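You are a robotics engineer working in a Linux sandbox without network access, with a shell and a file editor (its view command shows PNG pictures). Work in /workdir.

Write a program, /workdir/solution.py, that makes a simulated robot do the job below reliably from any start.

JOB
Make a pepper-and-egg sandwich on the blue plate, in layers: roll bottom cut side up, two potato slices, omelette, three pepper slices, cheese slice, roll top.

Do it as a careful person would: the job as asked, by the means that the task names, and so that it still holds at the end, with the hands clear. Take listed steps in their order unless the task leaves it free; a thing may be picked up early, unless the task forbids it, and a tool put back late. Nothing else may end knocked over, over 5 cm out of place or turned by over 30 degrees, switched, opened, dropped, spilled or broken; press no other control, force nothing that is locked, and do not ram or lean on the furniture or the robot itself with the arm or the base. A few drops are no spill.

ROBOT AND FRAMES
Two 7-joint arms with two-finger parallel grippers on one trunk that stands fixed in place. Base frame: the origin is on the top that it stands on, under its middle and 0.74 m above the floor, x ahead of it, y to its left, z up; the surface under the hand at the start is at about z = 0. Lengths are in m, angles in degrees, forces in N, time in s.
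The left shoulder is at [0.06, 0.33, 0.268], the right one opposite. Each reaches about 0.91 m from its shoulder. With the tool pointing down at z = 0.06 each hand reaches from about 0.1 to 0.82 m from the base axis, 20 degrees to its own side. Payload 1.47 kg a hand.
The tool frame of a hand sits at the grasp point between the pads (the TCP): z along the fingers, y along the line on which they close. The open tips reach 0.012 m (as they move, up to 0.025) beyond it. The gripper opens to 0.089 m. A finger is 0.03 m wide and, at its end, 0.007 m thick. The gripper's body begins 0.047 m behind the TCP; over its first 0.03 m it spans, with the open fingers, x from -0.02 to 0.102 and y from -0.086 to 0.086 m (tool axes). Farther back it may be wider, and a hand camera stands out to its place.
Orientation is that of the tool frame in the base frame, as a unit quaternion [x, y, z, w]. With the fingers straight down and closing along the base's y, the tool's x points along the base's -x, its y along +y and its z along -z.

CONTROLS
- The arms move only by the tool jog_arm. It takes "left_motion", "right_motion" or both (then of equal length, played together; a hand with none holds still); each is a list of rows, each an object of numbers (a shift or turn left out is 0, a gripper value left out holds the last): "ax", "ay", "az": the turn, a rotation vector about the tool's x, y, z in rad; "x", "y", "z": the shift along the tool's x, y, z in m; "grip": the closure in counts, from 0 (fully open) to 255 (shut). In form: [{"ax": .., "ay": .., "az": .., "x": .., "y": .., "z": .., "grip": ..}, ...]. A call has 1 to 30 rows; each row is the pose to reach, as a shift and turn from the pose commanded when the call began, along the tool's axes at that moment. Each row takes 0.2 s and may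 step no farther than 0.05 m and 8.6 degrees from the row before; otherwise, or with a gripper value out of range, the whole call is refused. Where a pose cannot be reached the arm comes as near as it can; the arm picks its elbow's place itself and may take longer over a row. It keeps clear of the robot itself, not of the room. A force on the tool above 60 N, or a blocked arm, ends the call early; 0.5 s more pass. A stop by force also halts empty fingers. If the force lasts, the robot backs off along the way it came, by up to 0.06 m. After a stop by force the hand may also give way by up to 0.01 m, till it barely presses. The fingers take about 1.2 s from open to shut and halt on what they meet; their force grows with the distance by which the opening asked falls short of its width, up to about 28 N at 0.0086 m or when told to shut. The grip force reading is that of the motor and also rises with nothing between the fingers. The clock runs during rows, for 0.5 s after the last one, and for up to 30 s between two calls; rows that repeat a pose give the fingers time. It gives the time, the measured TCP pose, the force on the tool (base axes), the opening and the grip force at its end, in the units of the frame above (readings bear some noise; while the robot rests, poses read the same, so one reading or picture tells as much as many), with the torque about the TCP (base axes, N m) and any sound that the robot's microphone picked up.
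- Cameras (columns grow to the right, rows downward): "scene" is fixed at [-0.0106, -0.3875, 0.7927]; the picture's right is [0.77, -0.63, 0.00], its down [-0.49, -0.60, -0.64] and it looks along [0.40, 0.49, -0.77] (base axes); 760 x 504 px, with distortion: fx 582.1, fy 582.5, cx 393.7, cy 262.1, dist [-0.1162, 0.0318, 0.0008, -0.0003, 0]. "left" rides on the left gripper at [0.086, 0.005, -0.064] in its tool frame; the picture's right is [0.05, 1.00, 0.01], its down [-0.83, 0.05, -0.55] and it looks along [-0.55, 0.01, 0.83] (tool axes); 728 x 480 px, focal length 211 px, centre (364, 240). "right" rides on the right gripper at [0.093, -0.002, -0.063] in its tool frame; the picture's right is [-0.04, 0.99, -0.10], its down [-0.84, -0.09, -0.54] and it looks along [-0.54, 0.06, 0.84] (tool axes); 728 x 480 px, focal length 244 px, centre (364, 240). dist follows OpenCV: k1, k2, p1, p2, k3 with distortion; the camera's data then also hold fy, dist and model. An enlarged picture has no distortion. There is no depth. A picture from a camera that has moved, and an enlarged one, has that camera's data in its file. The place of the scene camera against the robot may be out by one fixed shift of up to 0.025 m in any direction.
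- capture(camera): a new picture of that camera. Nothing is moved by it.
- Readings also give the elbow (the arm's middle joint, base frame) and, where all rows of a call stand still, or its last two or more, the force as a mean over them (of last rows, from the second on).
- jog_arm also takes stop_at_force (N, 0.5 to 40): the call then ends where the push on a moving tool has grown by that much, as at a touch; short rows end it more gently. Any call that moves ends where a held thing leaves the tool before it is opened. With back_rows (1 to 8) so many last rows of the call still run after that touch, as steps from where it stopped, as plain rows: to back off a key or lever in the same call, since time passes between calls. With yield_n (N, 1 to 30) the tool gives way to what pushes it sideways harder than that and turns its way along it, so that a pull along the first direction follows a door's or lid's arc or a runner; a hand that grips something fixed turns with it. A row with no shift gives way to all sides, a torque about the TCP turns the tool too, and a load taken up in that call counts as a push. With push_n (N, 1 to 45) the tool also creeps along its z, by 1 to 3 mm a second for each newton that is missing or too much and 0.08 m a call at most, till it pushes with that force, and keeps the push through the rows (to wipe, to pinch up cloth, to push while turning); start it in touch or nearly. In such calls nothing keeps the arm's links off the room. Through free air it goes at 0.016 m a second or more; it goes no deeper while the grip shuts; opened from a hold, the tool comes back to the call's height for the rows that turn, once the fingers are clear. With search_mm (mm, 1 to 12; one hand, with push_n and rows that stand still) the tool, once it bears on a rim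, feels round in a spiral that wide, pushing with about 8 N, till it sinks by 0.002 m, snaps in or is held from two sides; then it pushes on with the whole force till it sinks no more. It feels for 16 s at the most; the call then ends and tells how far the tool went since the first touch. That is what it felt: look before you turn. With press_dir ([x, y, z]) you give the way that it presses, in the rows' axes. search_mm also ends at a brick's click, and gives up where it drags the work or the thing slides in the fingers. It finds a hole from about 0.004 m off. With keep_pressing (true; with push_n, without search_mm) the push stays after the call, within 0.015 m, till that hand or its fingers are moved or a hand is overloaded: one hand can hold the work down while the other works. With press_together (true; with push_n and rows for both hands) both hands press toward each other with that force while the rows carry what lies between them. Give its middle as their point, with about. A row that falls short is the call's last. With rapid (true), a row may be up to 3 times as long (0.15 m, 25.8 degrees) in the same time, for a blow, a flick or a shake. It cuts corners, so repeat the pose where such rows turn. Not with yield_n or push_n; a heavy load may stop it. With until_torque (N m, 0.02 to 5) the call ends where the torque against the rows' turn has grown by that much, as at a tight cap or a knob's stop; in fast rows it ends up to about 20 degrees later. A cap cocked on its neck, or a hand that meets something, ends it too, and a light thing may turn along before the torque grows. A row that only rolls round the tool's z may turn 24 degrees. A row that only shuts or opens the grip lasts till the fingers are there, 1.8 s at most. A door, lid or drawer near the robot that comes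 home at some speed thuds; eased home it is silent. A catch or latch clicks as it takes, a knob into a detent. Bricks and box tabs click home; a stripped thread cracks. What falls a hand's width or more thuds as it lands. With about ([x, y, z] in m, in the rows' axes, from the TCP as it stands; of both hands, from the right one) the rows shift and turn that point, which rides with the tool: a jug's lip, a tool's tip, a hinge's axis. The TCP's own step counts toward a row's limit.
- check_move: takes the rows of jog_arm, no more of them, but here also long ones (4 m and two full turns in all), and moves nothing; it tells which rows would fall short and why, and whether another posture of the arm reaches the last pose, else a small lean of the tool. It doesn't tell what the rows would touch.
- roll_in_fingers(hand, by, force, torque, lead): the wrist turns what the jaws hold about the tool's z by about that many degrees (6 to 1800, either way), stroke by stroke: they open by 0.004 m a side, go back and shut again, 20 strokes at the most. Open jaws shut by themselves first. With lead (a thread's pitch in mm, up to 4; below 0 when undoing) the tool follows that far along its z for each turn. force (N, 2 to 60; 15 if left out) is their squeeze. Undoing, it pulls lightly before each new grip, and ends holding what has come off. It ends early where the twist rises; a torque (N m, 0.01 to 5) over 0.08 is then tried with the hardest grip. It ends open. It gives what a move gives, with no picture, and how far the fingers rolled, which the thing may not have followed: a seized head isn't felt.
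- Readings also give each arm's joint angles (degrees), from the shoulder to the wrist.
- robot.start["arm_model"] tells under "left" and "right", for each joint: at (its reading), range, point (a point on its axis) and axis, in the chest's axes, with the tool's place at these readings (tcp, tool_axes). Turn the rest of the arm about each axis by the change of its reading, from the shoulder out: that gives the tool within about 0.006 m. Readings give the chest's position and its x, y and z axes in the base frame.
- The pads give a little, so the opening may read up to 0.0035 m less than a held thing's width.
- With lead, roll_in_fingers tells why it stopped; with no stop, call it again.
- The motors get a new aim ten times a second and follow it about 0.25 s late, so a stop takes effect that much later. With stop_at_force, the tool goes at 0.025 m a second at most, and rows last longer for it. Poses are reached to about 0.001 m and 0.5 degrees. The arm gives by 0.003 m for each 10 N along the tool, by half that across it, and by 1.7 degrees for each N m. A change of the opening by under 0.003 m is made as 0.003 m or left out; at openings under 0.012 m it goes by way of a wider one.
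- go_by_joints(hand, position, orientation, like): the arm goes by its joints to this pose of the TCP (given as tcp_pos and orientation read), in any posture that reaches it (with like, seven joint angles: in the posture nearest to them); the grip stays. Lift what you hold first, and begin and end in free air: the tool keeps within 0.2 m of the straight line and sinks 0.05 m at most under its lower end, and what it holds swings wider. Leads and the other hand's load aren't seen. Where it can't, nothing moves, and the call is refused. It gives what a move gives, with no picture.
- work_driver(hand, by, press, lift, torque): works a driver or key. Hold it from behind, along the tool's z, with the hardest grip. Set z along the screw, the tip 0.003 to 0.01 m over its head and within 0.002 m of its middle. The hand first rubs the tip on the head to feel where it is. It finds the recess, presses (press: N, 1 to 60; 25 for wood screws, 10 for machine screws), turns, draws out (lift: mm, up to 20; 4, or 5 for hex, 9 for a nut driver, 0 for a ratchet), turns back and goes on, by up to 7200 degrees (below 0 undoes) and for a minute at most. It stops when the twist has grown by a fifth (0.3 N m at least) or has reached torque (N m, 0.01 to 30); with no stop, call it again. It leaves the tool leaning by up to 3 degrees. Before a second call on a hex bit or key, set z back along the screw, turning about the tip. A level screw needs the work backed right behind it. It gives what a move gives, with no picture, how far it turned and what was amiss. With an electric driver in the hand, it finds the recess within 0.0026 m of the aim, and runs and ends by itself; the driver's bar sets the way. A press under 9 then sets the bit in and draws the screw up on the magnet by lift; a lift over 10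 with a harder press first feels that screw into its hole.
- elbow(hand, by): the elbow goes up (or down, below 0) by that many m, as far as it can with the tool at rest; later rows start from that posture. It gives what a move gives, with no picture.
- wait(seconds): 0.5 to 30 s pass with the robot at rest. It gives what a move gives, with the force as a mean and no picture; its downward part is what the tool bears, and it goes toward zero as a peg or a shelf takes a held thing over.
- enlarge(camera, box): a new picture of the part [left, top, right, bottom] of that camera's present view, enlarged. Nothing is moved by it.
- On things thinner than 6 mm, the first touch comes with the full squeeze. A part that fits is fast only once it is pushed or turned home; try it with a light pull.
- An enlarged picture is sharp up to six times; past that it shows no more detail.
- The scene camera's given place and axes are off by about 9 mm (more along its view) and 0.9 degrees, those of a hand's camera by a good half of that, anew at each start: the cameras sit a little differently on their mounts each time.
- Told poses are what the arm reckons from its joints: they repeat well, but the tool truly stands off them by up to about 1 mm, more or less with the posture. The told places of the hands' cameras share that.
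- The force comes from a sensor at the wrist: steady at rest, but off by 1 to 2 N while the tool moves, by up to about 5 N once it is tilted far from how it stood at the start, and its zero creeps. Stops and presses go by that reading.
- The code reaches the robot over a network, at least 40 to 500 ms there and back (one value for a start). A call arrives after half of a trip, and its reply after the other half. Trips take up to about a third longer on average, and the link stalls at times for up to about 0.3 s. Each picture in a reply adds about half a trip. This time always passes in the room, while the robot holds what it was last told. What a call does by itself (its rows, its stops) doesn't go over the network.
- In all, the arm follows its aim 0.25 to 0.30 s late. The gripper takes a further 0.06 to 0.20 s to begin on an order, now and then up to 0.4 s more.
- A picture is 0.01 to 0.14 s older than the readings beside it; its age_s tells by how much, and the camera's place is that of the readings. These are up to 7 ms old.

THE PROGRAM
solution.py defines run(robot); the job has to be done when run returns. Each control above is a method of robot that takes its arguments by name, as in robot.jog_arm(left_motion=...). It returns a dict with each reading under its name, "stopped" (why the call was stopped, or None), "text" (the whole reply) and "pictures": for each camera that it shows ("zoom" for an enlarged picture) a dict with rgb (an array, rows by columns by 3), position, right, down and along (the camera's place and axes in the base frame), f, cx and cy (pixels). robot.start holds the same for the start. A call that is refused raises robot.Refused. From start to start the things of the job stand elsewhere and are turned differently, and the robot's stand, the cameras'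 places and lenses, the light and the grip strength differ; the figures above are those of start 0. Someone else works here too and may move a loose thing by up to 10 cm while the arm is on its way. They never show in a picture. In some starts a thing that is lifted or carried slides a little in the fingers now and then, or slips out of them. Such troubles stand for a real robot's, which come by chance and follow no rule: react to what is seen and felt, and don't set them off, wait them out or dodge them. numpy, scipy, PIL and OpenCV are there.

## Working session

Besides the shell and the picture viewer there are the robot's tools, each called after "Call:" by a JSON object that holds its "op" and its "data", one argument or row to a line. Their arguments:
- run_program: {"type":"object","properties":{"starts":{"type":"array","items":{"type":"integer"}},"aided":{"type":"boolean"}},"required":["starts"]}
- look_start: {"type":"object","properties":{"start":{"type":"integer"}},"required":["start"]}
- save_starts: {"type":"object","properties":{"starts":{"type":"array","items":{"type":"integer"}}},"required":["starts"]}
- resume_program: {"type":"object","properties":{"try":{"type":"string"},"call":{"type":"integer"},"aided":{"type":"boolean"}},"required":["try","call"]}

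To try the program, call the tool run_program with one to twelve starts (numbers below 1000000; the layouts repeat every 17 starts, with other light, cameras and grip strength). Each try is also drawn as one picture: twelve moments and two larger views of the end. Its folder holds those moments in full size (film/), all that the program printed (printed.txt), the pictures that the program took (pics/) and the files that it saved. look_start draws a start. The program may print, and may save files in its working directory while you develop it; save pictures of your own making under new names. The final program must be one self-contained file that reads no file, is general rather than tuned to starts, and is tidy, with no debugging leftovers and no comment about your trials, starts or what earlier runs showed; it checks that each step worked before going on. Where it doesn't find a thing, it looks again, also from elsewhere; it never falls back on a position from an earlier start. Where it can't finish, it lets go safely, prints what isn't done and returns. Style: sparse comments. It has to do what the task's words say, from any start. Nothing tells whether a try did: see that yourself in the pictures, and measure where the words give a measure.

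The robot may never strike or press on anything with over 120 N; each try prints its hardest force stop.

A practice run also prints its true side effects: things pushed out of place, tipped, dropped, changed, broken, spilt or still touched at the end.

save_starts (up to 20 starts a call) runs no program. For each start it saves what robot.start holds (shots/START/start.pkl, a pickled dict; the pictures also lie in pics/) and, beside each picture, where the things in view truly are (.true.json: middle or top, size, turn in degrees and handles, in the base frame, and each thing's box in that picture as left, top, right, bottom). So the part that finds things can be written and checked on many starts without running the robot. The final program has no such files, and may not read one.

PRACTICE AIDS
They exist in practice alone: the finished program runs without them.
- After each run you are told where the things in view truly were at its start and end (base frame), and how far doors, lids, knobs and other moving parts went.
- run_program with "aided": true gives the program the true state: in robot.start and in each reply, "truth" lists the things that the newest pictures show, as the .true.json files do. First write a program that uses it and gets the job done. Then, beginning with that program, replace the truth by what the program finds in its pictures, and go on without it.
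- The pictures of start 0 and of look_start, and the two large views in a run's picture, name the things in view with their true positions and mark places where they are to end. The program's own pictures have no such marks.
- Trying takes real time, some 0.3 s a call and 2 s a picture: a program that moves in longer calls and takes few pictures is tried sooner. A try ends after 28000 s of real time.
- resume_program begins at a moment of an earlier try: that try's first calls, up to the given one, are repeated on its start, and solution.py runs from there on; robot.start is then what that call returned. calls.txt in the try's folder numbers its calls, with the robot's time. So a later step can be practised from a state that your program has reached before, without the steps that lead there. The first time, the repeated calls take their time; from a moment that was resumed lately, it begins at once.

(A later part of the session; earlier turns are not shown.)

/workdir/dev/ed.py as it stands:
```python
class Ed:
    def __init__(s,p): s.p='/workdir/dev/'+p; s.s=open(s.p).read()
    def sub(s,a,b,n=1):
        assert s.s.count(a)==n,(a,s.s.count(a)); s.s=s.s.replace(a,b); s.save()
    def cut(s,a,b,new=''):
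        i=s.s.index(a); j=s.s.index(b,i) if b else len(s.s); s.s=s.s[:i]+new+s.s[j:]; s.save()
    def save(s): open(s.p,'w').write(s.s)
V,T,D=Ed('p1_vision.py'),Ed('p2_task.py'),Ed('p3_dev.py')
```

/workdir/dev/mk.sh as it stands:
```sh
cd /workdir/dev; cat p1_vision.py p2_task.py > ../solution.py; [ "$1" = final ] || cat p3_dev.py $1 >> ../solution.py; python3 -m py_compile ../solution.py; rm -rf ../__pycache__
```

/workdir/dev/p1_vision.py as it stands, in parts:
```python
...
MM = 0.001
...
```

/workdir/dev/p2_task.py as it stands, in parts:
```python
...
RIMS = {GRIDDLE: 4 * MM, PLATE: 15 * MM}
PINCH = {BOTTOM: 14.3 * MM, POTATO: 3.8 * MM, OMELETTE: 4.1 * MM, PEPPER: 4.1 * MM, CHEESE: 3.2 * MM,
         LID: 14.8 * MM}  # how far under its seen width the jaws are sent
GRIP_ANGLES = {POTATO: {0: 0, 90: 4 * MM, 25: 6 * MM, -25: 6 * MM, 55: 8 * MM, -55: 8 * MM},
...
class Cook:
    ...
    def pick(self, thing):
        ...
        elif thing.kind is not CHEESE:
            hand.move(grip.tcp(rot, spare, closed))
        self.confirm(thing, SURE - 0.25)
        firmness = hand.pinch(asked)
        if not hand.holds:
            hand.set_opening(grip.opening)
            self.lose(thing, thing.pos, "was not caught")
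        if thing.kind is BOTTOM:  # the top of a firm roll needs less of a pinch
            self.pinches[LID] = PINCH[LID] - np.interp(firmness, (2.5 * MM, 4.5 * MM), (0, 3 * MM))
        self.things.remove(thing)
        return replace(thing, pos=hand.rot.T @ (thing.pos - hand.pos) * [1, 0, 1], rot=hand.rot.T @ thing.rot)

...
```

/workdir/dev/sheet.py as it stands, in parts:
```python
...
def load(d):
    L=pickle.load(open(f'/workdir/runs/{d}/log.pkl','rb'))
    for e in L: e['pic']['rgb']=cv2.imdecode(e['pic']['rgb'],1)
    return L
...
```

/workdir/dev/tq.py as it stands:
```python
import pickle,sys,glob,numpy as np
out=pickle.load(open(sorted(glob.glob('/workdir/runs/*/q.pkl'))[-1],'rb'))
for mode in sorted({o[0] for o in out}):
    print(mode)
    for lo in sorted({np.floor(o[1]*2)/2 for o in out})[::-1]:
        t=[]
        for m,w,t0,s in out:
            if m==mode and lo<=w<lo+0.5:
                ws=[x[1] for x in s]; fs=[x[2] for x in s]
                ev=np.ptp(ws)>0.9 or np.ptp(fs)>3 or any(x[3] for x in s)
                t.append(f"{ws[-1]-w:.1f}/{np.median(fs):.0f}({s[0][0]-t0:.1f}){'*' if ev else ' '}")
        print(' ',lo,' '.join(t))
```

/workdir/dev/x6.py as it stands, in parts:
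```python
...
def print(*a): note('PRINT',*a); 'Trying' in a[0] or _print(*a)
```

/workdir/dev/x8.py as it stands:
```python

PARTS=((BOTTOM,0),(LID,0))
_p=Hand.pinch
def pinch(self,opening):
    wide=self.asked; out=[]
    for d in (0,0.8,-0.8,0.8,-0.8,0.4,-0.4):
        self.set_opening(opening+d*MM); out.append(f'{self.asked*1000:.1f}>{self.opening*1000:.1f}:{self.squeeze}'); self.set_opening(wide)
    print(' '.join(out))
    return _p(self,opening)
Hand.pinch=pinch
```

Call:
{"op": "resume_program", "data": {
  "try": "042_start67",
  "call": 80
}}

```text
start 67: the program ran to its end; ended at 1311 s after 1081 calls; force stops 0; side effects: the hand isn't clear of sub roll top; picture: runs/045_start67/film.png
truly, at the start (base frame, m): roll bottom middle [0.55, 0.145, 0.01], turned 51.0 degrees; potato slice middle [0.336, -0.313, 0.015], turned 149.0 degrees; potato slice middle [0.411, -0.296, 0.015], turned -28.0 degrees; omelette middle [0.264, -0.225, 0.016], turned -98.0 degrees; roasted pepper slice middle [0.349, -0.164, 0.013], turned 68.0 degrees; roasted pepper slice middle [0.382, -0.189, 0.013], turned 47.0 degrees; roasted pepper slice middle [0.438, -0.199, 0.013], turned -150.0 degrees; cheese slice middle [0.3, 0.245, 0.033], turned -104.0 degrees; roll top middle [0.4, 0.252, 0.019], turned -84.0 degrees; blue oval plate middle [0.341, 0.025, 0.014], turned -92.0 degrees; black griddle middle [0.334, -0.233, 0.011], turned 84.0 degrees; beech cutting board middle [0.362, -0.008, 0.0], turned -96.0 degrees; cheddar block middle [0.296, 0.247, 0.018], turned 84.0 degrees
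truly, at the end (base frame, m): potato slice middle [0.336, -0.313, 0.015], turned 149.0 degrees; potato slice middle [0.411, -0.296, 0.015], turned -28.0 degrees; roasted pepper slice middle [0.349, -0.164, 0.013], turned 68.0 degrees; roasted pepper slice middle [0.382, -0.189, 0.013], turned 47.0 degrees; roasted pepper slice middle [0.438, -0.199, 0.013], turned -150.0 degrees; cheese slice middle [0.3, 0.245, 0.033], turned -104.0 degrees; roll top middle [0.401, 0.252, 0.019], turned -83.0 degrees; blue oval plate middle [0.341, 0.025, 0.014], turned -92.0 degrees; cheddar block middle [0.296, 0.247, 0.018], turned 84.0 degrees; beech cutting board middle [0.363, -0.008, 0.0], turned -96.0 degrees; napkin middle [0.123, -0.566, 0.011], its own corners [[0.172, -0.539, -0.006], [0.219, -0.616, -0.006], [0.119, -0.635, -0.006], [0.045, -0.44, -0.006]], 33% lying open; black griddle middle [0.334, -0.233, 0.011], turned 84.0 degrees
```

```bash
cd /workdir; python3 dev/tq.py
```

```text
a
  55.5 0.9/1(1.6)  0.5/0(1.4)  0.4/0(1.6)  0.4/0(1.6)  0.3/0(1.6)  0.2/0(1.7) 
  55.0 0.8/1(1.7)  0.7/1(1.6)  -0.1/1(1.6)  -0.1/1(1.6)  0.5/1(1.6)  0.4/1(2.0) 
  54.5 0.6/0(1.9)* 0.5/1(1.6)  0.0/1(1.7)  0.4/0(1.7)  -0.1/0(1.6)  -0.2/1(1.6) 
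  54.0 0.4/1(2.3)* 0.3/1(1.6)  0.2/1(1.6)  0.9/0(1.6)  0.1/1(1.6)  0.0/1(1.7) 
  53.5 0.2/2(1.9)  -0.6/2(1.7)  0.7/1(1.7)  0.7/1(1.9)* 0.3/1(1.6)  0.2/1(1.6) 
  53.0 1.1/2(1.6)  1.0/1(1.7)  0.9/2(1.6)  -0.5/2(1.7)  0.8/1(1.9)* 0.7/1(1.6) 
  52.5 0.5/2(1.7)  0.4/2(1.7)  0.3/2(1.9)* 0.3/2(1.6)  0.9/2(1.7)  -0.2/2(1.8) 
  52.0 1.0/3(1.6)  0.9/2(2.1)* 0.2/3(1.8)  0.8/2(2.2)* 0.4/2(1.6)  0.6/2(1.7) 
  51.5 0.5/4(1.6)  0.4/3(1.6)  0.7/3(1.6)  1.0/2(1.6)  0.2/3(1.8)  0.5/2(1.7) 
  51.0 1.4/6(2.2)* 0.9/4(2.1)* 0.5/4(1.8)  1.2/3(1.6)  0.7/3(1.8)* 0.3/3(1.7) 
  50.5 1.5/4(2.5)* 1.4/3(1.9)  1.0/4(2.2)* 1.0/6(2.1)* 1.2/2(2.4)* 0.8/3(2.1)*
  50.0 1.7/4(1.8)  -0.1/6(1.8)  1.5/4(1.6)  1.5/3(1.9)  1.4/4(1.9)  0.9/4(2.0)*
  49.5 1.8/5(1.8)  1.1/5(2.2)  2.0/4(1.8)  1.6/4(1.8)  1.5/3(2.2)* 1.4/4(2.1)*
  49.0 1.7/5(1.8)  2.2/4(1.9)  1.5/4(2.6)* 1.5/4(1.8)  2.0/4(1.8)  1.9/4(1.8) 
  48.5 1.8/6(2.4)  1.4/6(2.4)  1.6/4(2.2)  1.6/4(1.8)  1.9/5(1.9)  1.8/5(1.9) 
b
  55.5 0.6/0(1.3)  0.5/0(1.2)  0.4/0(1.2)  0.4/0(1.3)  0.3/0(1.2)  0.2/0(1.3) 
  55.0 1.1/1(1.3)  1.0/1(1.2)  0.6/1(1.2)  -0.1/0(1.3)  0.5/0(1.2)  0.4/0(1.2) 
  54.5 0.6/1(1.9)* 0.5/1(1.9)* 0.4/1(1.5)  -0.0/1(1.3)  0.3/1(1.2)  0.2/1(1.2) 
  54.0 0.7/1(1.9)* 1.0/1(1.2)* 0.5/1(1.3)* 0.2/1(1.3)  0.4/1(1.2)  0.3/1(1.2) 
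  53.5 0.6/2(1.3)  -0.6/2(1.5)  -0.7/2(1.5)  0.4/2(1.2)  0.6/1(1.8)* 0.5/1(1.2) 
  53.0 0.7/2(1.3)  0.6/2(1.3)  -0.2/2(1.4)  -0.5/2(1.5)  -0.6/2(1.2)  1.0/1(1.7)*
  52.5 0.5/2(1.2)  -0.2/3(1.4)  1.4/1(1.2)* -0.0/2(1.5)  -0.1/2(1.4)  0.1/1(1.5) 
  52.0 0.7/2(1.2)  0.9/3(1.2)  0.8/2(1.2)  0.5/2(1.2)  0.1/2(1.8)* 0.3/2(1.5) 
  51.5 1.2/3(1.5)  1.1/3(1.2)  0.3/4(1.4)  0.7/2(1.2)  0.9/2(1.6)  0.1/3(1.5) 
  51.0 1.0/4(2.5)* 0.9/4(2.1)* 1.2/3(1.2)  1.2/3(1.2)  5.1/2(2.0)* 1.0/2(1.2) 
  50.5 1.5/3(1.5)  1.4/4(1.4)* 2.0/5(1.5)* 0.6/4(1.8)  1.2/3(1.3)  1.1/2(1.5)*
  50.0 1.7/4(2.1)* 1.2/5(2.0)* -0.2/6(1.6)  1.5/3(1.2)  1.4/3(1.5)  1.3/3(1.4) 
  49.5 1.8/4(1.6)* 1.7/4(1.5)  3.0/9(1.4)* 2.0/4(1.9)* 1.9/3(1.4)  1.8/4(1.2) 
  49.0 1.7/12(1.8)* 1.6/5(1.9)  1.1/5(2.4)* 4.5/6(1.2)* 1.4/4(1.4)* 3.3/8(2.5)*
  48.5 1.8/6(1.9)  1.4/6(2.0)  1.6/5(2.2)* 2.0/5(1.4)* 1.5/5(1.5)  1.4/5(2.4) 
```

```bash
cd /workdir; python3 - <<'E'
import pickle,glob,numpy as np
out=pickle.load(open(sorted(glob.glob('/workdir/runs/*/q.pkl'))[-1],'rb'))
for m,w,t0,s in sorted(out,key=lambda o:(o[0],-o[1])):
    ws=[x[1] for x in s]; fs=[x[2] for x in s]
    if np.ptp(ws)>0.9 or np.ptp(fs)>3 or any(x[3] for x in s):
        print(m,w,' '.join(f"{x[1]}/{x[2]:.0f}{'!' if x[3] else ''}" for x in s),f'{s[0][0]-t0:.1f} {s[-1][0]-t0:.1f}')
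E
```

```text
a 54.5 55.1/0! 55.1/1 55.1/1 55.1/0 55.1/0 1.9 5.3
a 54.0 63.6/0! 54.4/1 54.4/2 54.4/1 54.4/2 2.3 5.6
a 53.74 54.1/0! 54.4/1 54.4/1 54.4/0 54.4/1 1.9 5.3
a 53.32 54.4/1! 54.1/1 54.1/1 54.1/2 54.1/1 1.9 5.2
a 52.66 60.9/1! 53.0/2 53.0/2 53.0/2 53.0/2 1.9 5.3
a 52.24 53.0/1! 53.0/2 53.0/2 53.0/2 53.0/2 2.2 5.5
a 52.08 53.0/2! 53.0/2 53.0/3 53.0/2 53.0/2 2.1 5.4
a 51.32 55.8/2! 52.0/2 52.0/3 52.0/3 52.0/3 1.8 5.1
a 51.08 54.1/3! 52.0/4 52.0/3 52.0/4 52.0/4 2.1 5.5
a 51.0 53.7/7! 54.1/6! 53.7/7! 52.4/3 52.4/3 2.2 6.6
a 50.9 54.1/4! 53.7/1! 51.7/3 51.7/3 51.7/3 2.1 6.1
a 50.82 52.4/7! 54.1/1! 59.2/1 52.0/2 52.0/3 2.4 7.1
a 50.74 51.7/6! 53.7/1! 52.0/0 46.2/15 51.7/7! 2.1 6.7
a 50.66 52.4/7! 51.7/4 51.7/4 51.7/5 51.7/4 2.2 5.5
a 50.5 53.0/6! 52.0/4 52.0/4 52.0/4 52.0/4 2.5 6.4
a 50.4 52.4/6! 51.3/4 51.7/4 51.3/3 51.3/4 2.0 5.3
a 49.9 53.7/4! 54.4/4! 51.3/4 51.3/4 51.3/4 2.1 6.0
a 49.82 53.0/1! 58.5/0 51.3/4 51.3/4 51.3/3 2.2 6.2
a 49.16 57.5/1! 50.7/4 50.7/4 50.7/4 50.7/4 2.6 5.9
b 54.58 54.7/0! 55.1/1 55.1/0 55.1/1 55.1/1 1.9 5.3
b 54.5 54.7/0! 55.1/1 55.1/1 55.1/1 55.1/1 1.9 5.3
b 54.16 52.4/13 54.4/0! 54.7/1 54.7/1 54.7/1 1.3 4.5
b 54.08 52.0/14 54.7/0! 55.1/0 54.7/1 55.1/1 1.2 4.4
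b 54.0 54.7/0! 54.7/1 54.7/1 54.7/1 54.7/1 1.9 5.2
b 53.82 54.4/0! 54.4/1 54.4/1 54.4/1 54.4/1 1.8 5.1
b 53.4 54.7/3! 54.4/0! 54.4/1 54.4/1 54.4/1 1.7 5.4
b 52.66 51.7/11 54.1/1! 54.1/1 54.1/1 54.1/1 1.2 4.5
b 52.32 51.3/12 56.8/1! 52.4/2 52.4/3 52.4/2 1.8 4.9
b 51.32 52.7/2! 58.1/0 51.7/4 52.7/2! 56.4/2 2.0 6.7
b 51.08 54.1/1! 52.0/4 52.0/4 52.0/4 52.0/4 2.1 5.4
b 51.0 47.3/16 52.4/8! 54.1/3! 52.0/4 52.0/4 2.5 6.7
b 50.9 47.9/19 53.7/1! 53.7/0 51.3/8 52.0/2 1.5 5.2
b 50.66 49.6/16 53.7/1! 50.3/15 50.7/1 52.7/5! 1.5 6.1
b 50.58 47.3/17 53.7/8! 54.4/2! 57.1/1! 52.0/4 1.4 5.9
b 50.08 53.0/8! 51.3/4 51.3/5 51.3/4 51.3/5 2.0 5.4
b 50.0 59.2/0 52.0/5! 56.8/0 51.3/5 51.7/4 2.1 5.8
b 49.74 59.5/0 51.3/4 51.7/4 51.7/3 51.7/4 1.9 5.3
b 49.66 49.6/13 52.0/6! 52.4/10! 52.4/8! 52.7/9! 1.4 7.0
b 49.5 46.2/17 50.3/2 51.3/5 51.3/4 51.3/4 1.6 5.4
b 49.4 50.3/7! 53.7/6! 45.9/16 50.7/8! 52.7/9! 2.5 6.7
b 49.32 47.9/18 52.4/10! 51.3/4 50.7/4 50.7/4 1.4 5.2
b 49.24 49.0/15 52.4/6! 54.1/6! 48.3/17 53.7/5! 1.2 5.4
b 49.16 51.3/8! 50.3/5 50.3/5 50.3/5 50.3/5 2.4 5.7
b 49.0 45.9/18 54.7/8! 46.2/20 52.0/12! 50.7/4 1.8 5.7
b 48.74 46.9/21 52.4/2! 52.7/0 50.3/11 50.7/5 1.4 5.8
b 48.66 49.6/12 53.7/5! 50.3/5 50.3/4 50.3/5 2.2 6.6
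```

```bash
cd /workdir; cat > dev/probe2.py <<'E'
import pickle,numpy as np
def run(robot):
    H='left'; out=[]; n=[0]
    def rd(r): return r['time'],round(r[H+'_gripper_width']*1000,1),r[H+'_gripper_force'],bool(r['stopped'])
    g=lambda w:255*(1-w/88.7)
    def jog(rows): return rd(robot.jog_arm(left_motion=rows))
    def wig():
        n[0]+=1; return jog([{'x':0.0012*(-1)**n[0]}])
    for rep in range(REPS):
      for w in np.array(W)+rep*0.49/REPS:
        for mode in MODES:
            t=jog([{'grip':g(70)}])[0]
            s=[jog([{'grip':g(w)}]*mode)]
            s+=[wig() for _ in range(WIG)]
            out.append((mode,round(float(w),2),t,s))
    jog([{'grip':g(72)}])
    pickle.dump(out,open('q.pkl','wb'))
E
(echo "REPS=15; W=(42,42.5,43); MODES=(3,); WIG=2"; cat dev/probe2.py) > solution.py
```

```text
(no output)
```

Call:
{"op": "resume_program", "data": {
  "try": "035_start73421",
  "call": 249
}}

```text
start 73421: the program ran to its end; ended at 689 s after 181 calls; force stops 0; side effects: the hand isn't clear of sub roll top; picture: runs/046_start73421/film.png
truly, at the start (base frame, m): roll bottom middle [0.471, 0.027, 0.011], turned -93.0 degrees; potato slice middle [0.421, -0.306, 0.012], turned 12.0 degrees; potato slice middle [0.504, -0.287, 0.012], turned -14.0 degrees; omelette middle [0.327, -0.256, 0.014], turned -88.0 degrees; roasted pepper slice middle [0.369, -0.179, 0.011], turned -43.0 degrees; roasted pepper slice middle [0.432, -0.179, 0.011], turned -68.0 degrees; roasted pepper slice middle [0.475, -0.165, 0.011], turned 138.0 degrees; cheese slice middle [0.232, 0.188, 0.027], turned 111.0 degrees; roll top middle [0.316, 0.263, 0.016], turned -35.0 degrees; blue oval plate middle [0.34, -0.004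, 0.011], turned -79.0 degrees; black griddle middle [0.397, -0.254, 0.009], turned 101.0 degrees; cheddar block middle [0.228, 0.187, 0.013], turned -84.0 degrees; beech cutting board middle [0.38, -0.036, -0.003], turned -82.0 degrees
truly, at the end (base frame, m): roll bottom middle [0.34, -0.004, 0.016], turned -79.0 degrees; potato slice middle [0.346, -0.042, 0.029], turned -78.0 degrees; omelette middle [0.341, -0.004, 0.042], turned -80.0 degrees; roasted pepper slice middle [0.347, -0.04, 0.054], turned 13.0 degrees; roasted pepper slice middle [0.341, -0.004, 0.054], turned 15.0 degrees; roasted pepper slice middle [0.335, 0.033, 0.054], turned -173.0 degrees; cheese slice middle [0.345, -0.004, 0.061], turned 88.0 degrees; roll top middle [0.303, 0.272, 0.016], turned -35.0 degrees; blue oval plate middle [0.34, -0.004, 0.011], turned -79.0 degrees; cheddar block middle [0.228, 0.187, 0.013], turned -84.0 degrees; napkin middle [0.196, -0.581, 0.008], its own corners [[0.242, -0.548, -0.009], [0.296, -0.619, -0.009], [0.199, -0.649, -0.009], [0.104, -0.463, -0.009]], 33% lying open; beech cutting board middle [0.38, -0.036, -0.003], turned -82.0 degrees; black griddle middle [0.397, -0.254, 0.009], turned 101.0 degrees
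```

```bash
cd /workdir; python3 dev/tq.py; (echo "REPS=20; W=(47.5,48,48.5,49); MODES=(3,); WIG=4"; cat dev/probe2.py) > solution.py
```

```text
3
  43.0 1.7/3(1.9)  1.4/4(1.9)  1.6/4(1.9)  1.6/3(1.9)  1.3/4(2.4)  1.5/4(1.9)  1.5/4(1.8)  1.5/3(1.9)  1.4/4(1.9)  1.4/3(1.8)  1.4/4(1.9)  1.3/4(1.8)  1.3/3(1.9)  1.3/4(1.9)  1.2/3(1.9) 
  42.5 1.9/4(1.9)  1.6/4(2.4)  1.8/4(1.9)  0.9/5(2.4)  1.5/4(2.4)  1.7/4(1.8)  1.7/4(1.8)  1.7/3(1.9)  1.6/4(2.4)  1.6/4(2.0)  1.6/4(1.9)  1.8/4(1.8)  1.5/4(1.9)  1.5/3(1.9)  1.7/4(1.9) 
  42.0 2.1/4(2.1)  2.4/5(1.9)  2.0/4(1.9)  2.3/4(1.9)  1.4/5(2.4)  1.9/4(1.9)  1.9/4(1.9)  2.2/4(1.8)  1.2/5(2.4)  1.8/4(1.8)  2.1/4(2.0)  2.0/4(1.9)  2.0/4(1.9)  2.0/4(1.9)  1.9/4(1.9) 
```

Call:
{"op": "resume_program", "data": {
  "try": "035_start73421",
  "call": 249
}}

```text
start 73421: the program ran to its end; ended at 994 s after 481 calls; force stops 0; side effects: the hand isn't clear of sub roll top; picture: runs/047_start73421/film.png
truly, at the start (base frame, m): roll bottom middle [0.471, 0.027, 0.011], turned -93.0 degrees; potato slice middle [0.421, -0.306, 0.012], turned 12.0 degrees; potato slice middle [0.504, -0.287, 0.012], turned -14.0 degrees; omelette middle [0.327, -0.256, 0.014], turned -88.0 degrees; roasted pepper slice middle [0.369, -0.179, 0.011], turned -43.0 degrees; roasted pepper slice middle [0.432, -0.179, 0.011], turned -68.0 degrees; roasted pepper slice middle [0.475, -0.165, 0.011], turned 138.0 degrees; cheese slice middle [0.232, 0.188, 0.027], turned 111.0 degrees; roll top middle [0.316, 0.263, 0.016], turned -35.0 degrees; blue oval plate middle [0.34, -0.004, 0.011], turned -79.0 degrees; black griddle middle [0.397, -0.254, 0.009], turned 101.0 degrees; cheddar block middle [0.228, 0.187,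 0.013], turned -84.0 degrees; beech cutting board middle [0.38, -0.036, -0.003], turned -82.0 degrees
truly, at the end (base frame, m): roll bottom middle [0.34, -0.004, 0.016], turned -79.0 degrees; potato slice middle [0.346, -0.042, 0.029], turned -78.0 degrees; omelette middle [0.341, -0.004, 0.042], turned -80.0 degrees; roasted pepper slice middle [0.348, -0.041, 0.054], turned 17.0 degrees; roasted pepper slice middle [0.338, -0.005, 0.054], turned 24.0 degrees; roasted pepper slice middle [0.337, 0.034, 0.054], turned -173.0 degrees; cheese slice middle [0.343, -0.005, 0.061], turned 94.0 degrees; roll top middle [0.317, 0.262, 0.016], turned -35.0 degrees; blue oval plate middle [0.34, -0.004, 0.011], turned -79.0 degrees; cheddar block middle [0.228, 0.187, 0.013], turned -84.0 degrees; napkin middle [0.196, -0.581, 0.008], its own corners [[0.242, -0.548, -0.009], [0.296, -0.619, -0.009], [0.199, -0.649, -0.009], [0.104, -0.463, -0.009]], 33% lying open; beech cutting board middle [0.38, -0.036, -0.003], turned -82.0 degrees; black griddle middle [0.397, -0.254, 0.009], turned 101.0 degrees
```

```bash
cd /workdir; python3 dev/tq.py
```

```text
3
  49.0 0.6/2(1.8)  0.9/1(1.8)  0.6/1(1.9)  -0.4/2(1.8)* 0.5/1(1.7)  0.5/1(1.7)  0.5/2(1.7)  0.4/2(1.8)  0.4/1(1.7)  0.7/1(1.9)  0.7/1(1.7)  0.6/1(1.7)* 0.6/1(1.9)  0.6/2(1.7)  0.6/1(1.7)  0.5/1(1.9)  0.5/1(1.9)  0.5/1(2.1)  0.5/1(1.8)  0.4/1(1.9) 
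  48.5 0.8/2(1.7)  0.8/2(1.9)  0.8/2(1.9)  0.7/2(2.4)  0.7/1(1.8)  0.7/2(2.3)  0.1/2(1.9)  0.6/2(1.7)  0.6/1(1.7)  0.9/1(1.7)  0.9/1(1.8)  0.8/1(1.9)  0.8/1(1.7)  0.8/1(1.7)  0.8/1(1.8)  0.7/1(1.7)  0.7/1(1.7)  0.7/1(1.9)  0.7/2(1.7)  0.6/2(1.9) 
  48.0 0.4/2(2.4)* 0.7/2(1.9)  0.7/2(2.4)  0.6/2(1.9)  0.6/1(2.0)  0.6/1(1.8)  0.6/2(1.9)  0.5/2(1.8)  0.5/2(1.9)  0.5/2(1.8)  1.1/2(1.9)  1.0/2(1.9)  1.0/2(1.8)  1.0/2(1.9)  1.0/2(1.7)  0.9/2(1.8)  0.9/2(1.8)  0.9/2(1.9)  0.9/1(1.6)  0.8/2(1.9) 
  47.5 0.9/2(2.6)* 0.9/2(1.9)  0.9/2(1.7)  0.8/2(1.9)  0.8/2(1.9)  0.8/2(1.8)  0.8/2(1.9)  0.4/2(1.9)  0.7/2(1.9)  0.7/2(1.9)  0.7/2(1.7)  0.6/1(1.6)  0.6/2(1.9)  0.6/2(1.7)  0.6/2(1.8)  0.5/2(1.7)  0.5/2(1.9)  0.5/2(1.7)  0.5/2(1.9)  0.4/2(1.9) 
```

```bash
cd /workdir/dev; python3 - <<'E'
from ed import *
T.sub("LID: 14.8 * MM}","LID: 14.9 * MM}")
T.sub("BOTTOM: 14.3 * MM","BOTTOM: 15.3 * MM")
T.sub("OMELETTE: 4.1 * MM","OMELETTE: 4.6 * MM")
T.sub("(2.5 * MM, 4.5 * MM), (0, 3 * MM)","(2.8 * MM, 4.8 * MM), (0, 3 * MM)")
E
sed -i 's/(0,0.8,-0.8,0.8,-0.8,0.4,-0.4)/(0,0.3,-0.3,0.15,-0.15,0.3,-0.3)/' x8.py; bash mk.sh x8.py
```

```text
(no output)
```

Call:
{"op": "run_program", "data": {
  "starts": [29,47,45,66,28,22],
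  "aided": true
}}

```text
start 29: the program ran to its end; ended at 331 s after 154 calls; force stops 0; side effects: sub roll bottom broken; picture: runs/048_start29/film.png
truly, at the start (base frame, m): roll bottom middle [0.489, 0.071, 0.008], turned 96.0 degrees; potato slice middle [0.295, -0.342, 0.015], turned -78.0 degrees; potato slice middle [0.37, -0.341, 0.015], turned -88.0 degrees; omelette middle [0.225, -0.268, 0.017], turned -88.0 degrees; roasted pepper slice middle [0.295, -0.217, 0.014], turned -78.0 degrees; roasted pepper slice middle [0.349, -0.186, 0.014], turned -110.0 degrees; roasted pepper slice middle [0.38, -0.235, 0.014], turned -92.0 degrees; cheese slice middle [0.224, 0.213, 0.033], turned 12.0 degrees; roll top middle [0.402, 0.28, 0.019], turned -64.0 degrees; blue oval plate middle [0.297, -0.009, 0.014], turned -85.0 degrees; black griddle middle [0.291, -0.26, 0.012], turned 87.0 degrees; beech cutting board middle [0.314, -0.03, -0.001], turned -91.0 degrees; cheddar block middle [0.226, 0.216, 0.018], turned 18.0 degrees
truly, at the end (base frame, m): roll bottom middle [0.293, -0.013, 0.019], turned 96.0 degrees; potato slice middle [0.293, -0.342, 0.015], turned -77.0 degrees; potato slice middle [0.369, -0.34, 0.015], turned -88.0 degrees; omelette middle [0.222, -0.268, 0.017], turned -88.0 degrees; roasted pepper slice middle [0.292, -0.217, 0.014], turned -77.0 degrees; roasted pepper slice middle [0.346, -0.185, 0.014], turned -109.0 degrees; roasted pepper slice middle [0.377, -0.235, 0.014], turned -92.0 degrees; cheese slice middle [0.219, 0.213, 0.033], turned 13.0 degrees; roll top middle [0.294, -0.014, 0.041], turned -83.0 degrees; blue oval plate middle [0.293, -0.009, 0.014], turned -84.0 degrees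; black griddle middle [0.289, -0.26, 0.012], turned 87.0 degrees; beech cutting board middle [0.309, -0.03, -0.001], turned -91.0 degrees; cheddar block middle [0.221, 0.216, 0.018], turned 18.0 degrees
43.2>44.7:5.2 43.5>43.5:0.9 42.9>43.2:1.2 43.3>43.5:1.3 43.0>44.0:1.0 43.5>44.5:0.6 42.9>44.0:1.0
Trying again: the roll bottom slipped out of the fingers.
Trying again: the roll bottom is no longer where it was seen.
41.4>43.2:5.6 41.7>43.5:5.0 41.1>43.2:5.7 41.5>43.5:4.6 41.2>43.5:4.6 41.7>44.0:4.4 41.1>42.5:10.5
43.2>44.7:5.8 43.5>44.7:4.9 42.9>44.5:4.7 43.4>44.7:4.5 43.1>44.5:4.0 43.5>45.2:4.2 42.9>44.7:4.0

start 47: the program ran to its end; ended at 302 s after 140 calls; force stops 0; side effects: none; picture: runs/048_start47/film.png
truly, at the start (base frame, m): roll bottom middle [0.517, 0.211, 0.008], turned -73.0 degrees; potato slice middle [0.359, -0.336, 0.021], turned 146.0 degrees; potato slice middle [0.453, -0.311, 0.021], turned -156.0 degrees; omelette middle [0.292, -0.249, 0.023], turned -102.0 degrees; roasted pepper slice middle [0.357, -0.212, 0.02], turned -93.0 degrees; roasted pepper slice middle [0.405, -0.199, 0.02], turned -73.0 degrees; roasted pepper slice middle [0.456, -0.203, 0.02], turned 102.0 degrees; cheese slice middle [0.254, 0.196, 0.037], turned 2.0 degrees; roll top middle [0.382, 0.247, 0.025], turned 123.0 degrees; blue oval plate middle [0.315, -0.001, 0.02], turned -97.0 degrees; black griddle middle [0.356, -0.261, 0.019], turned 91.0 degrees; beech cutting board middle [0.346, -0.041, 0.006], turned -87.0 degrees; cheddar block middle [0.25, 0.197, 0.023], turned -152.0 degrees
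truly, at the end (base frame, m): potato slice middle [0.359, -0.336, 0.021], turned 146.0 degrees; potato slice middle [0.453, -0.311, 0.021], turned -156.0 degrees; omelette middle [0.292, -0.249, 0.023], turned -102.0 degrees; roasted pepper slice middle [0.357, -0.212, 0.02], turned -93.0 degrees; roasted pepper slice middle [0.405, -0.199, 0.02], turned -73.0 degrees; roasted pepper slice middle [0.456, -0.203, 0.02], turned 102.0 degrees; cheese slice middle [0.254, 0.196, 0.037], turned 2.0 degrees; roll top middle [0.315, -0.004, 0.047], turned 83.0 degrees; blue oval plate middle [0.315, -0.001, 0.02], turned -97.0 degrees; black griddle middle [0.356, -0.261, 0.019], turned 91.0 degrees; beech cutting board middle [0.346, -0.041, 0.006], turned -87.0 degrees; cheddar block middle [0.25, 0.197, 0.023], turned -152.0 degrees
Trying again: the roll bottom has something in the fingers' way.
44.2>46.4:5.8 44.5>46.4:5.4 43.9>46.4:5.7 44.3>46.7:4.6 44.0>46.4:4.2 44.5>46.4:4.3 43.9>46.1:3.9
Trying again: the roll top is no longer where it was seen.
43.5>45.2:5.8 43.8>45.5:4.9 43.2>44.7:6.4 43.7>45.5:4.7 43.4>45.2:6.0 43.8>45.5:5.3 43.2>44.7:5.7

start 45: the program ran to its end; ended at 239 s after 103 calls; force stops 0; side effects: none; picture: runs/048_start45/film.png
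truly, at the start (base frame, m): roll bottom middle [0.514, 0.186, 0.008], turned -19.0 degrees; potato slice middle [0.312, -0.172, 0.013], turned 41.0 degrees; potato slice middle [0.231, -0.199, 0.013], turned -121.0 degrees; omelette middle [0.393, -0.241, 0.015], turned 96.0 degrees; roasted pepper slice middle [0.309, -0.312, 0.012], turned 49.0 degrees; roasted pepper slice middle [0.276, -0.278, 0.012], turned 83.0 degrees; roasted pepper slice middle [0.227, -0.278, 0.012], turned -55.0 degrees; cheese slice middle [0.254, 0.257, 0.032], turned 86.0 degrees; roll top middle [0.343, 0.247, 0.017], turned 90.0 degrees; blue oval plate middle [0.315, 0.039, 0.012], turned -79.0 degrees; black griddle middle [0.322, -0.245, 0.01], turned -93.0 degrees; beech cutting board middle [0.33, -0.004, -0.002], turned -92.0 degrees
truly, at the end (base frame, m): roll bottom middle [0.317, 0.036, 0.017], turned -79.0 degrees; potato slice middle [0.312, -0.172, 0.013], turned 41.0 degrees; potato slice middle [0.231, -0.199, 0.013], turned -121.0 degrees; omelette middle [0.393, -0.241, 0.015], turned 96.0 degrees; roasted pepper slice middle [0.309, -0.312, 0.012], turned 49.0 degrees; roasted pepper slice middle [0.276, -0.278, 0.012], turned 83.0 degrees; roasted pepper slice middle [0.227, -0.278, 0.012], turned -55.0 degrees; cheese slice middle [0.254, 0.257, 0.032], turned 86.0 degrees; roll top middle [0.318, 0.036, 0.039], turned 101.0 degrees; blue oval plate middle [0.315, 0.039, 0.012], turned -79.0 degrees; black griddle middle [0.322, -0.245, 0.01], turned -93.0 degrees; beech cutting board middle [0.33, -0.004, -0.002], turned -92.0 degrees; cheddar block middle [0.253, 0.259, 0.017], turned 93.0 degrees
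43.1>45.1:5.0 43.4>45.6:4.1 42.8>44.8:5.5 43.2>45.1:4.1 42.9>44.0:4.7 43.4>45.1:3.4 42.8>44.3:4.1
42.7>44.3:5.1 43.0>44.8:3.4 42.4>44.3:4.4 42.9>44.8:3.9 42.6>44.3:4.1 43.0>44.8:4.1 42.4>44.3:4.6

start 66: the program ran to its end; ended at 224 s after 104 calls; force stops 0; side effects: none; picture: runs/048_start66/film.png
truly, at the start (base frame, m): roll bottom middle [0.471, 0.027, 0.011], turned -93.0 degrees; potato slice middle [0.421, -0.306, 0.012], turned 12.0 degrees; potato slice middle [0.504, -0.287, 0.012], turned -14.0 degrees; omelette middle [0.327, -0.256, 0.014], turned -88.0 degrees; roasted pepper slice middle [0.369, -0.179, 0.011], turned -43.0 degrees; roasted pepper slice middle [0.432, -0.179, 0.011], turned -68.0 degrees; roasted pepper slice middle [0.475, -0.165, 0.011], turned 138.0 degrees; cheese slice middle [0.232, 0.188, 0.027], turned 111.0 degrees; roll top middle [0.316, 0.263, 0.016], turned -35.0 degrees; blue oval plate middle [0.34, -0.004, 0.011], turned -79.0 degrees; black griddle middle [0.397, -0.254, 0.009], turned 101.0 degrees; beech cutting board middle [0.38, -0.036, -0.003], turned -82.0 degrees; cheddar block middle [0.228, 0.187, 0.013], turned -84.0 degrees
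truly, at the end (base frame, m): roll bottom middle [0.341, -0.007, 0.016], turned -79.0 degrees; potato slice middle [0.421, -0.306, 0.012], turned 12.0 degrees; potato slice middle [0.504, -0.287, 0.012], turned -14.0 degrees; omelette middle [0.327, -0.256, 0.014], turned -88.0 degrees; roasted pepper slice middle [0.369, -0.179, 0.011], turned -43.0 degrees; roasted pepper slice middle [0.432, -0.179, 0.011], turned -68.0 degrees; roasted pepper slice middle [0.475, -0.165, 0.011], turned 138.0 degrees; cheese slice middle [0.232, 0.188, 0.027], turned 111.0 degrees; roll top middle [0.341, -0.006, 0.038], turned -80.0 degrees; blue oval plate middle [0.34, -0.004, 0.011], turned -79.0 degrees; black griddle middle [0.397, -0.254, 0.009], turned 101.0 degrees; beech cutting board middle [0.38, -0.036, -0.003], turned -82.0 degrees; cheddar block middle [0.228, 0.187, 0.013], turned -84.0 degrees
43.2>46.0:7.4 43.5>46.0:7.1 42.9>45.2:7.7 43.4>46.0:5.6 43.1>45.6:6.4 43.5>45.6:6.0 42.9>45.6:6.4
42.9>44.8:5.0 43.2>44.4:5.1 42.6>44.0:5.3 43.1>44.8:4.2 42.8>44.4:4.7 43.2>44.8:4.3 42.6>44.4:6.1

start 28: the program ran to its end; ended at 231 s after 99 calls; force stops 0; side effects: none; picture: runs/048_start28/film.png
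truly, at the start (base frame, m): roll bottom middle [0.514, 0.186, 0.008], turned -19.0 degrees; potato slice middle [0.312, -0.172, 0.013], turned 41.0 degrees; potato slice middle [0.231, -0.199, 0.013], turned -121.0 degrees; omelette middle [0.393, -0.241, 0.015], turned 96.0 degrees; roasted pepper slice middle [0.309, -0.312, 0.012], turned 49.0 degrees; roasted pepper slice middle [0.276, -0.278, 0.012], turned 83.0 degrees; roasted pepper slice middle [0.227, -0.278, 0.012], turned -55.0 degrees; cheese slice middle [0.254, 0.257, 0.032], turned 86.0 degrees; roll top middle [0.343, 0.247, 0.017], turned 90.0 degrees; blue oval plate middle [0.315, 0.039, 0.012], turned -79.0 degrees; black griddle middle [0.322, -0.245, 0.01], turned -93.0 degrees; beech cutting board middle [0.33, -0.004, -0.002], turned -92.0 degrees; cheddar block middle [0.253, 0.259, 0.017], turned 93.0 degrees; napkin middle [0.167, -0.565, 0.009], its own corners [[0.214, -0.535, -0.007], [0.266, -0.608, -0.007], [0.168, -0.634, -0.007], [0.081, -0.444, -0.007]], 33% lying open
truly, at the end (base frame, m): roll bottom middle [0.316, 0.036, 0.017], turned -79.0 degrees; potato slice middle [0.312, -0.172, 0.013], turned 41.0 degrees; omelette middle [0.393, -0.241, 0.015], turned 96.0 degrees; roasted pepper slice middle [0.309, -0.312, 0.012], turned 49.0 degrees; roasted pepper slice middle [0.276, -0.278, 0.012], turned 83.0 degrees; cheese slice middle [0.254, 0.257, 0.032], turned 86.0 degrees; roll top middle [0.315, 0.037, 0.039], turned 101.0 degrees; blue oval plate middle [0.315, 0.039, 0.012], turned -79.0 degrees; black griddle middle [0.322, -0.245, 0.01], turned -93.0 degrees; beech cutting board middle [0.33, -0.004, -0.002], turned -92.0 degrees; cheddar block middle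 [0.253, 0.259, 0.017], turned 93.0 degrees; napkin middle [0.167, -0.565, 0.009], its own corners [[0.214, -0.535, -0.007], [0.266, -0.608, -0.007], [0.168, -0.634, -0.007], [0.081, -0.444, -0.007]], 33% lying open
43.4>45.9:6.6 43.7>45.9:6.4 43.1>45.9:5.9 43.6>45.9:5.4 43.3>45.9:5.7 43.7>45.9:5.5 43.1>45.5:6.3
42.8>44.8:5.8 43.1>44.8:4.9 42.5>44.8:5.0 42.9>44.8:5.3 42.6>44.8:5.6 43.1>45.1:5.7 42.5>45.1:5.1

start 22: the program ran to its end; ended at 432 s after 179 calls; force stops 0; side effects: none; picture: runs/048_start22/film.png
truly, at the start (base frame, m): roll bottom middle [0.523, 0.082, 0.006], turned 148.0 degrees; potato slice middle [0.319, -0.36, 0.011], turned -24.0 degrees; potato slice middle [0.406, -0.358, 0.011], turned 11.0 degrees; omelette middle [0.252, -0.319, 0.013], turned -92.0 degrees; roasted pepper slice middle [0.313, -0.282, 0.01], turned -111.0 degrees; roasted pepper slice middle [0.358, -0.269, 0.01], turned 58.0 degrees; roasted pepper slice middle [0.433, -0.26, 0.01], turned -79.0 degrees; cheese slice middle [0.272, 0.159, 0.027], turned -65.0 degrees; roll top middle [0.408, 0.25, 0.015], turned 67.0 degrees; blue oval plate middle [0.311, -0.05, 0.01], turned -105.0 degrees; black griddle middle [0.315, -0.308, 0.008], turned 88.0 degrees; cheddar block middle [0.277, 0.157, 0.013], turned 117.0 degrees; beech cutting board middle [0.334, -0.083, -0.004], turned -92.0 degrees
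truly, at the end (base frame, m): roll bottom middle [0.312, -0.052, 0.015], turned -104.0 degrees; potato slice middle [0.319, -0.36, 0.011], turned -24.0 degrees; potato slice middle [0.406, -0.358, 0.011], turned 11.0 degrees; omelette middle [0.252, -0.319, 0.013], turned -92.0 degrees; roasted pepper slice middle [0.313, -0.282, 0.01], turned -111.0 degrees; roasted pepper slice middle [0.358, -0.269, 0.01], turned 58.0 degrees; roasted pepper slice middle [0.433, -0.26, 0.01], turned -79.0 degrees; cheese slice middle [0.272, 0.159, 0.027], turned -65.0 degrees; roll top middle [0.313, -0.051, 0.037], turned 75.0 degrees; blue oval plate middle [0.311, -0.051, 0.01], turned -105.0 degrees; black griddle middle [0.315, -0.308, 0.008], turned 88.0 degrees; cheddar block middle [0.277, 0.157, 0.013], turned 117.0 degrees; beech cutting board middle [0.334, -0.083, -0.004], turned -92.0 degrees
Trying again: the roll bottom is no longer where it was seen.
43.1>48.2:10.9 43.4>48.2:10.9 42.8>48.2:11.4 43.3>48.2:10.7 43.0>47.9:11.7 43.4>49.3:13.6 42.8>49.3:12.7
Trying again: the roll bottom did not touch down at the height expected.
43.7>49.0:10.3 44.0>48.2:10.4 43.4>48.2:10.1 43.8>48.2:10.2 43.5>49.0:10.9 44.0>49.0:9.9 43.4>47.9:11.5
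45.3>49.0:7.1 45.6>49.0:6.9 45.0>48.2:7.1 45.4>49.0:7.2 45.1>49.0:7.2 45.6>49.0:7.4 45.0>47.9:7.9
```

```bash
cd /workdir; grep -v '^    b\|close' runs/048_start29/notes.txt | head -30 | cut -c1-170; grep 'roll bottom' runs/048_start29/notes.txt | grep '^    b' | cut -c1-150; echo; grep -v '^    b\|close' runs/048_start22/notes.txt | head -22 | cut -c1-170; python3 - <<'E'
import glob,cv2,numpy as np
f=sorted(glob.glob('/workdir/runs/048_start29/pics/*left.png')); print([x[-12:-9] for x in f])
ims=[cv2.imread(x)[60:420,124:604] for x in f[6:12]]
cv2.imwrite('/workdir/dev/o.png',np.vstack([np.hstack(ims[:3]),np.hstack(ims[3:])]))
E
```

```text
update [0, 1, 2, 3, 4, 5, 6, 7]
GRIP left (0, 0) merit 12.0 gaps 14.0 lean -0
  #8 confirm b0.91 v1.0 d[-1.1 0.5 0.0] roll bottom [488.6 70.4 8.6] y97 t13 s[160.5 58.6] ERR [-0.4 -0.6 0.6] y1 t-1
  feel True left [1.7 -0.4 5.5] t107.7 [491.6 70.0 20.1] w72.7/72.4 g0.1 Fz0.3
  #9 confirm b0.84 v1.0 d[0.3 0.2 0.1] roll bottom [488.3 70.7 8.8] y97 t13 s[160.7 58.5] ERR [-0.7 -0.3 0.8] y1 t-1
PRINT 43.2>44.7:5.2 43.5>43.5:0.9 42.9>43.2:1.2 43.3>43.5:1.3 43.0>44.0:1.0 43.5>44.5:0.6 42.9>44.0:1.0
  pinch 43.2 -0.0003722085314840362 t140.8 [495.1 69.7 29.0] w39.3/39.7 g2.0 Fz3.7 left [ 24  31   6 108   3  53 -57]
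  STOP stopped in row 4 (left hand): the held thing left the tool; the commanded p t142.1 [492.4 70.0 46.2] w38.5/39.7 g0.0 Fz-0.1
update [10, 11, 12]
PRINT Trying again: the roll bottom slipped out of the fingers.
GRIP left (0, 0) merit 9.5 gaps 14.0 lean -0
  #13 confirm b0.28 v1.0 d[1.2 1.1 0.1] roll bottom [487.4 65.9 1.4] y93 t0 s[162.2 56.9] ERR [-35.6 67.9 -0.6] y-1 t0
update [14, 15, 16]
PRINT Trying again: the roll bottom is no longer where it was seen.
GRIP left (0, -0.009) merit 9.3 gaps 7.0 lean -0
  #17 confirm b0.93 v1.0 d[0.5 0.7 0.1] roll bottom [522.7 -1.4 1.8] y94 t0 s[161.6 56.7] ERR [-0.3 0.6 -0.2] y0 t0
  feel True left [0.6 -0.1 3.1] t198.1 [522.6 7.5 13.3] w63.5/63.6 g0.1 Fz0.3
  #18 confirm b0.87 v0.8 d[0.2 0.2 0.2] roll bottom [522.5 -1.2 2.0] y94 t0 s[161.9 57.0] ERR [-0.5 0.8 0.0] y0 t0
PRINT 41.4>43.2:5.6 41.7>43.5:5.0 41.1>43.2:5.7 41.5>43.5:4.6 41.2>43.5:4.6 41.7>44.0:4.4 41.1>42.5:10.5
  pinch 41.4 0.002128888819045577 t229.3 [522.8 7.5 20.2] w43.5/41.4 g4.2 Fz1.8 left [ 22  35  14 106 -13  40 -42]
  carry [-0.7 0.4 -1.3] t231.7 [522.1 7.9 79.9] w43.2/41.4 g4.2 Fz-1.1
  carry [-0.3 0.7 -0.5] t235.1 [290.5 -1.0 79.4] w43.2/41.4 g4.0 Fz-0.9
  #19 is_gone b0.96 v0.7 d[1.3 -1.3 1.2] blue plate [292.9 -9.1 14.2] y96 t0 s[228.4 140.8] ERR [-0.1 -0.1 0.2] y-0 t0
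  carry [0.6 0.2 0.2] t237.7 [291.4 -1.5 44.6] w43.2/41.4 g4.0 Fz-0.7
  feel True left [0.4 -0.6 8.1] t240.3 [291.2 -2.3 36.5] w43.5/41.4 g3.9 Fz-0.2
  #20 check b0.93 v1.0 d[-0.9 -0.3 -0.6] roll bottom [292.7 -12.1 16.4] y96 t1 s[161.3 56.3] ERR [-0.3 0.9 -2.6] y0 t1
GRIP left (0, 0) merit 12.0 gaps 14.0 lean -0
  #21 confirm b0.51 v1.0 d[2.5 3.0 0.1] roll top [397.0 281.4 19.8] y115 t2 s[159.6 58.3] ERR [2.0 0.4 0.8] y-2 t2
  feel True left [0.2 -0.8 3.0] t265.2 [397.2 280.6 24.1] w72.0/72.0 g0.0 Fz-0.1
  #22 confirm b0.82 v1.0 d[0.3 2.4 0.1] roll top [394.7 280.6 19.9] y117 t2 s[160.8 57.9] ERR [-0.3 -0.4 0.9] y0 t2
    b0.91  roll bottom [488.6 71.6 8.0] y97 t13 s[160.1 58.2] ERR [-0.4 0.6 -0.0] y1 t-1
    b0.94  roll bottom [488.6 64.8 1.3] y94 t0 s[161.0 56.8] ERR [-0.4 -0.2 -0.7] y1 t0
    b0.95  roll bottom [523.5 -1.9 1.7] y94 t0 s[160.8 56.6] ERR [0.5 0.1 -0.3] y0 t0

update [0, 1, 2, 3, 4, 5, 6, 7]
GRIP left (0, 0) merit 12.0 gaps 14.0 lean -0
  #8 confirm b0.20 v1.0 d[-0.1 -1.7 -0.1] roll bottom [524.2 84.4 5.1] y149 t7 s[159.9 58.5] ERR [-15.8 65.4 0.1] y6 t1
  #9 is_gone b0.74 v1.0 d[-1.2 -0.7 -0.3] roll top [408.6 248.8 14.4] y68 t2 s[158.2 57.3] ERR [0.6 -1.2 -0.6] y1 t2
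update [9, 10, 11]
PRINT Trying again: the roll bottom is no longer where it was seen.
GRIP left (0, 0) merit 9.5 gaps 14.0 lean -0
  #12 confirm b0.95 v1.0 d[0.5 1.1 -0.1] roll bottom [539.6 19.0 4.1] y144 t5 s[158.9 58.3] ERR [-0.4 0.0 -0.9] y1 t-1
  feel True left [0.9 0.0 1.4] t158.6 [541.0 19.0 11.6] w72.7/72.5 g0.0 Fz0.4
  #13 confirm b0.90 v0.9 d[0.2 0.3 -0.2] roll bottom [539.3 18.9 4.0] y143 t5 s[158.8 58.2] ERR [-0.7 -0.1 -1.0] y0 t-1
PRINT 43.1>48.2:10.9 43.4>48.2:10.9 42.8>48.2:11.4 43.3>48.2:10.7 43.0>47.9:11.7 43.4>49.3:13.6 42.8>49.3:12.7
  pinch 43.1 0.005854477800215675 t200.2 [542.1 18.5 19.9] w51.1/46.9 g8.2 Fz2.4 left [   7   43   30   97  -23   51 -170]
  carry [-0.2 1.0 -0.5] t202.9 [541.9 19.5 78.3] w50.8/46.9 g8.0 Fz-0.1
  carry [0.2 0.1 0.1] t211.9 [312.8 -49.4 78.4] w50.0/46.9 g6.4 Fz0.0
  #14 is_gone b0.93 v0.6 d[0.6 0.9 0.2] blue plate [311.6 -49.8 9.0] y75 t1 s[228.1 140.8] ERR [0.6 0.2 -1.0] y0 t1
  carry [0.3 -0.0 1.3] t215.3 [312.9 -49.5 39.0] w50.4/46.9 g6.7 Fz3.6
  feel True left [-0.2 -0.1 15.9] t218.7 [312.4 -49.6 37.6] w50.4/46.9 g6.5 Fz0.7
  #15 is_gone b0.90 v1.0 d[0.4 1.0 -0.0] cheese slice [271.7 158.3 26.3] y115 t0 s[123.9 49.7] ERR [-0.3 -0.7 -0.7] y0 t0
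update [15, 16, 17]
PRINT Trying again: the roll bottom did not touch down at the height expected.
GRIP left (0, -0.009) merit 9.3 gaps 7.0 lean -0
  #18 confirm b0.93 v1.0 d[0.1 0.0 -0.2] roll bottom [315.6 -38.9 14.4] y77 t1 s[159.4 58.6] ERR [0.6 0.1 -0.6] y1 t1
['000', '002', '030', '034', '039', '043', '050', '056', '084', '086', '089', '093', '097', '100', '102', '107', '112', '133', '141', '149', '155', '175', '184']
```

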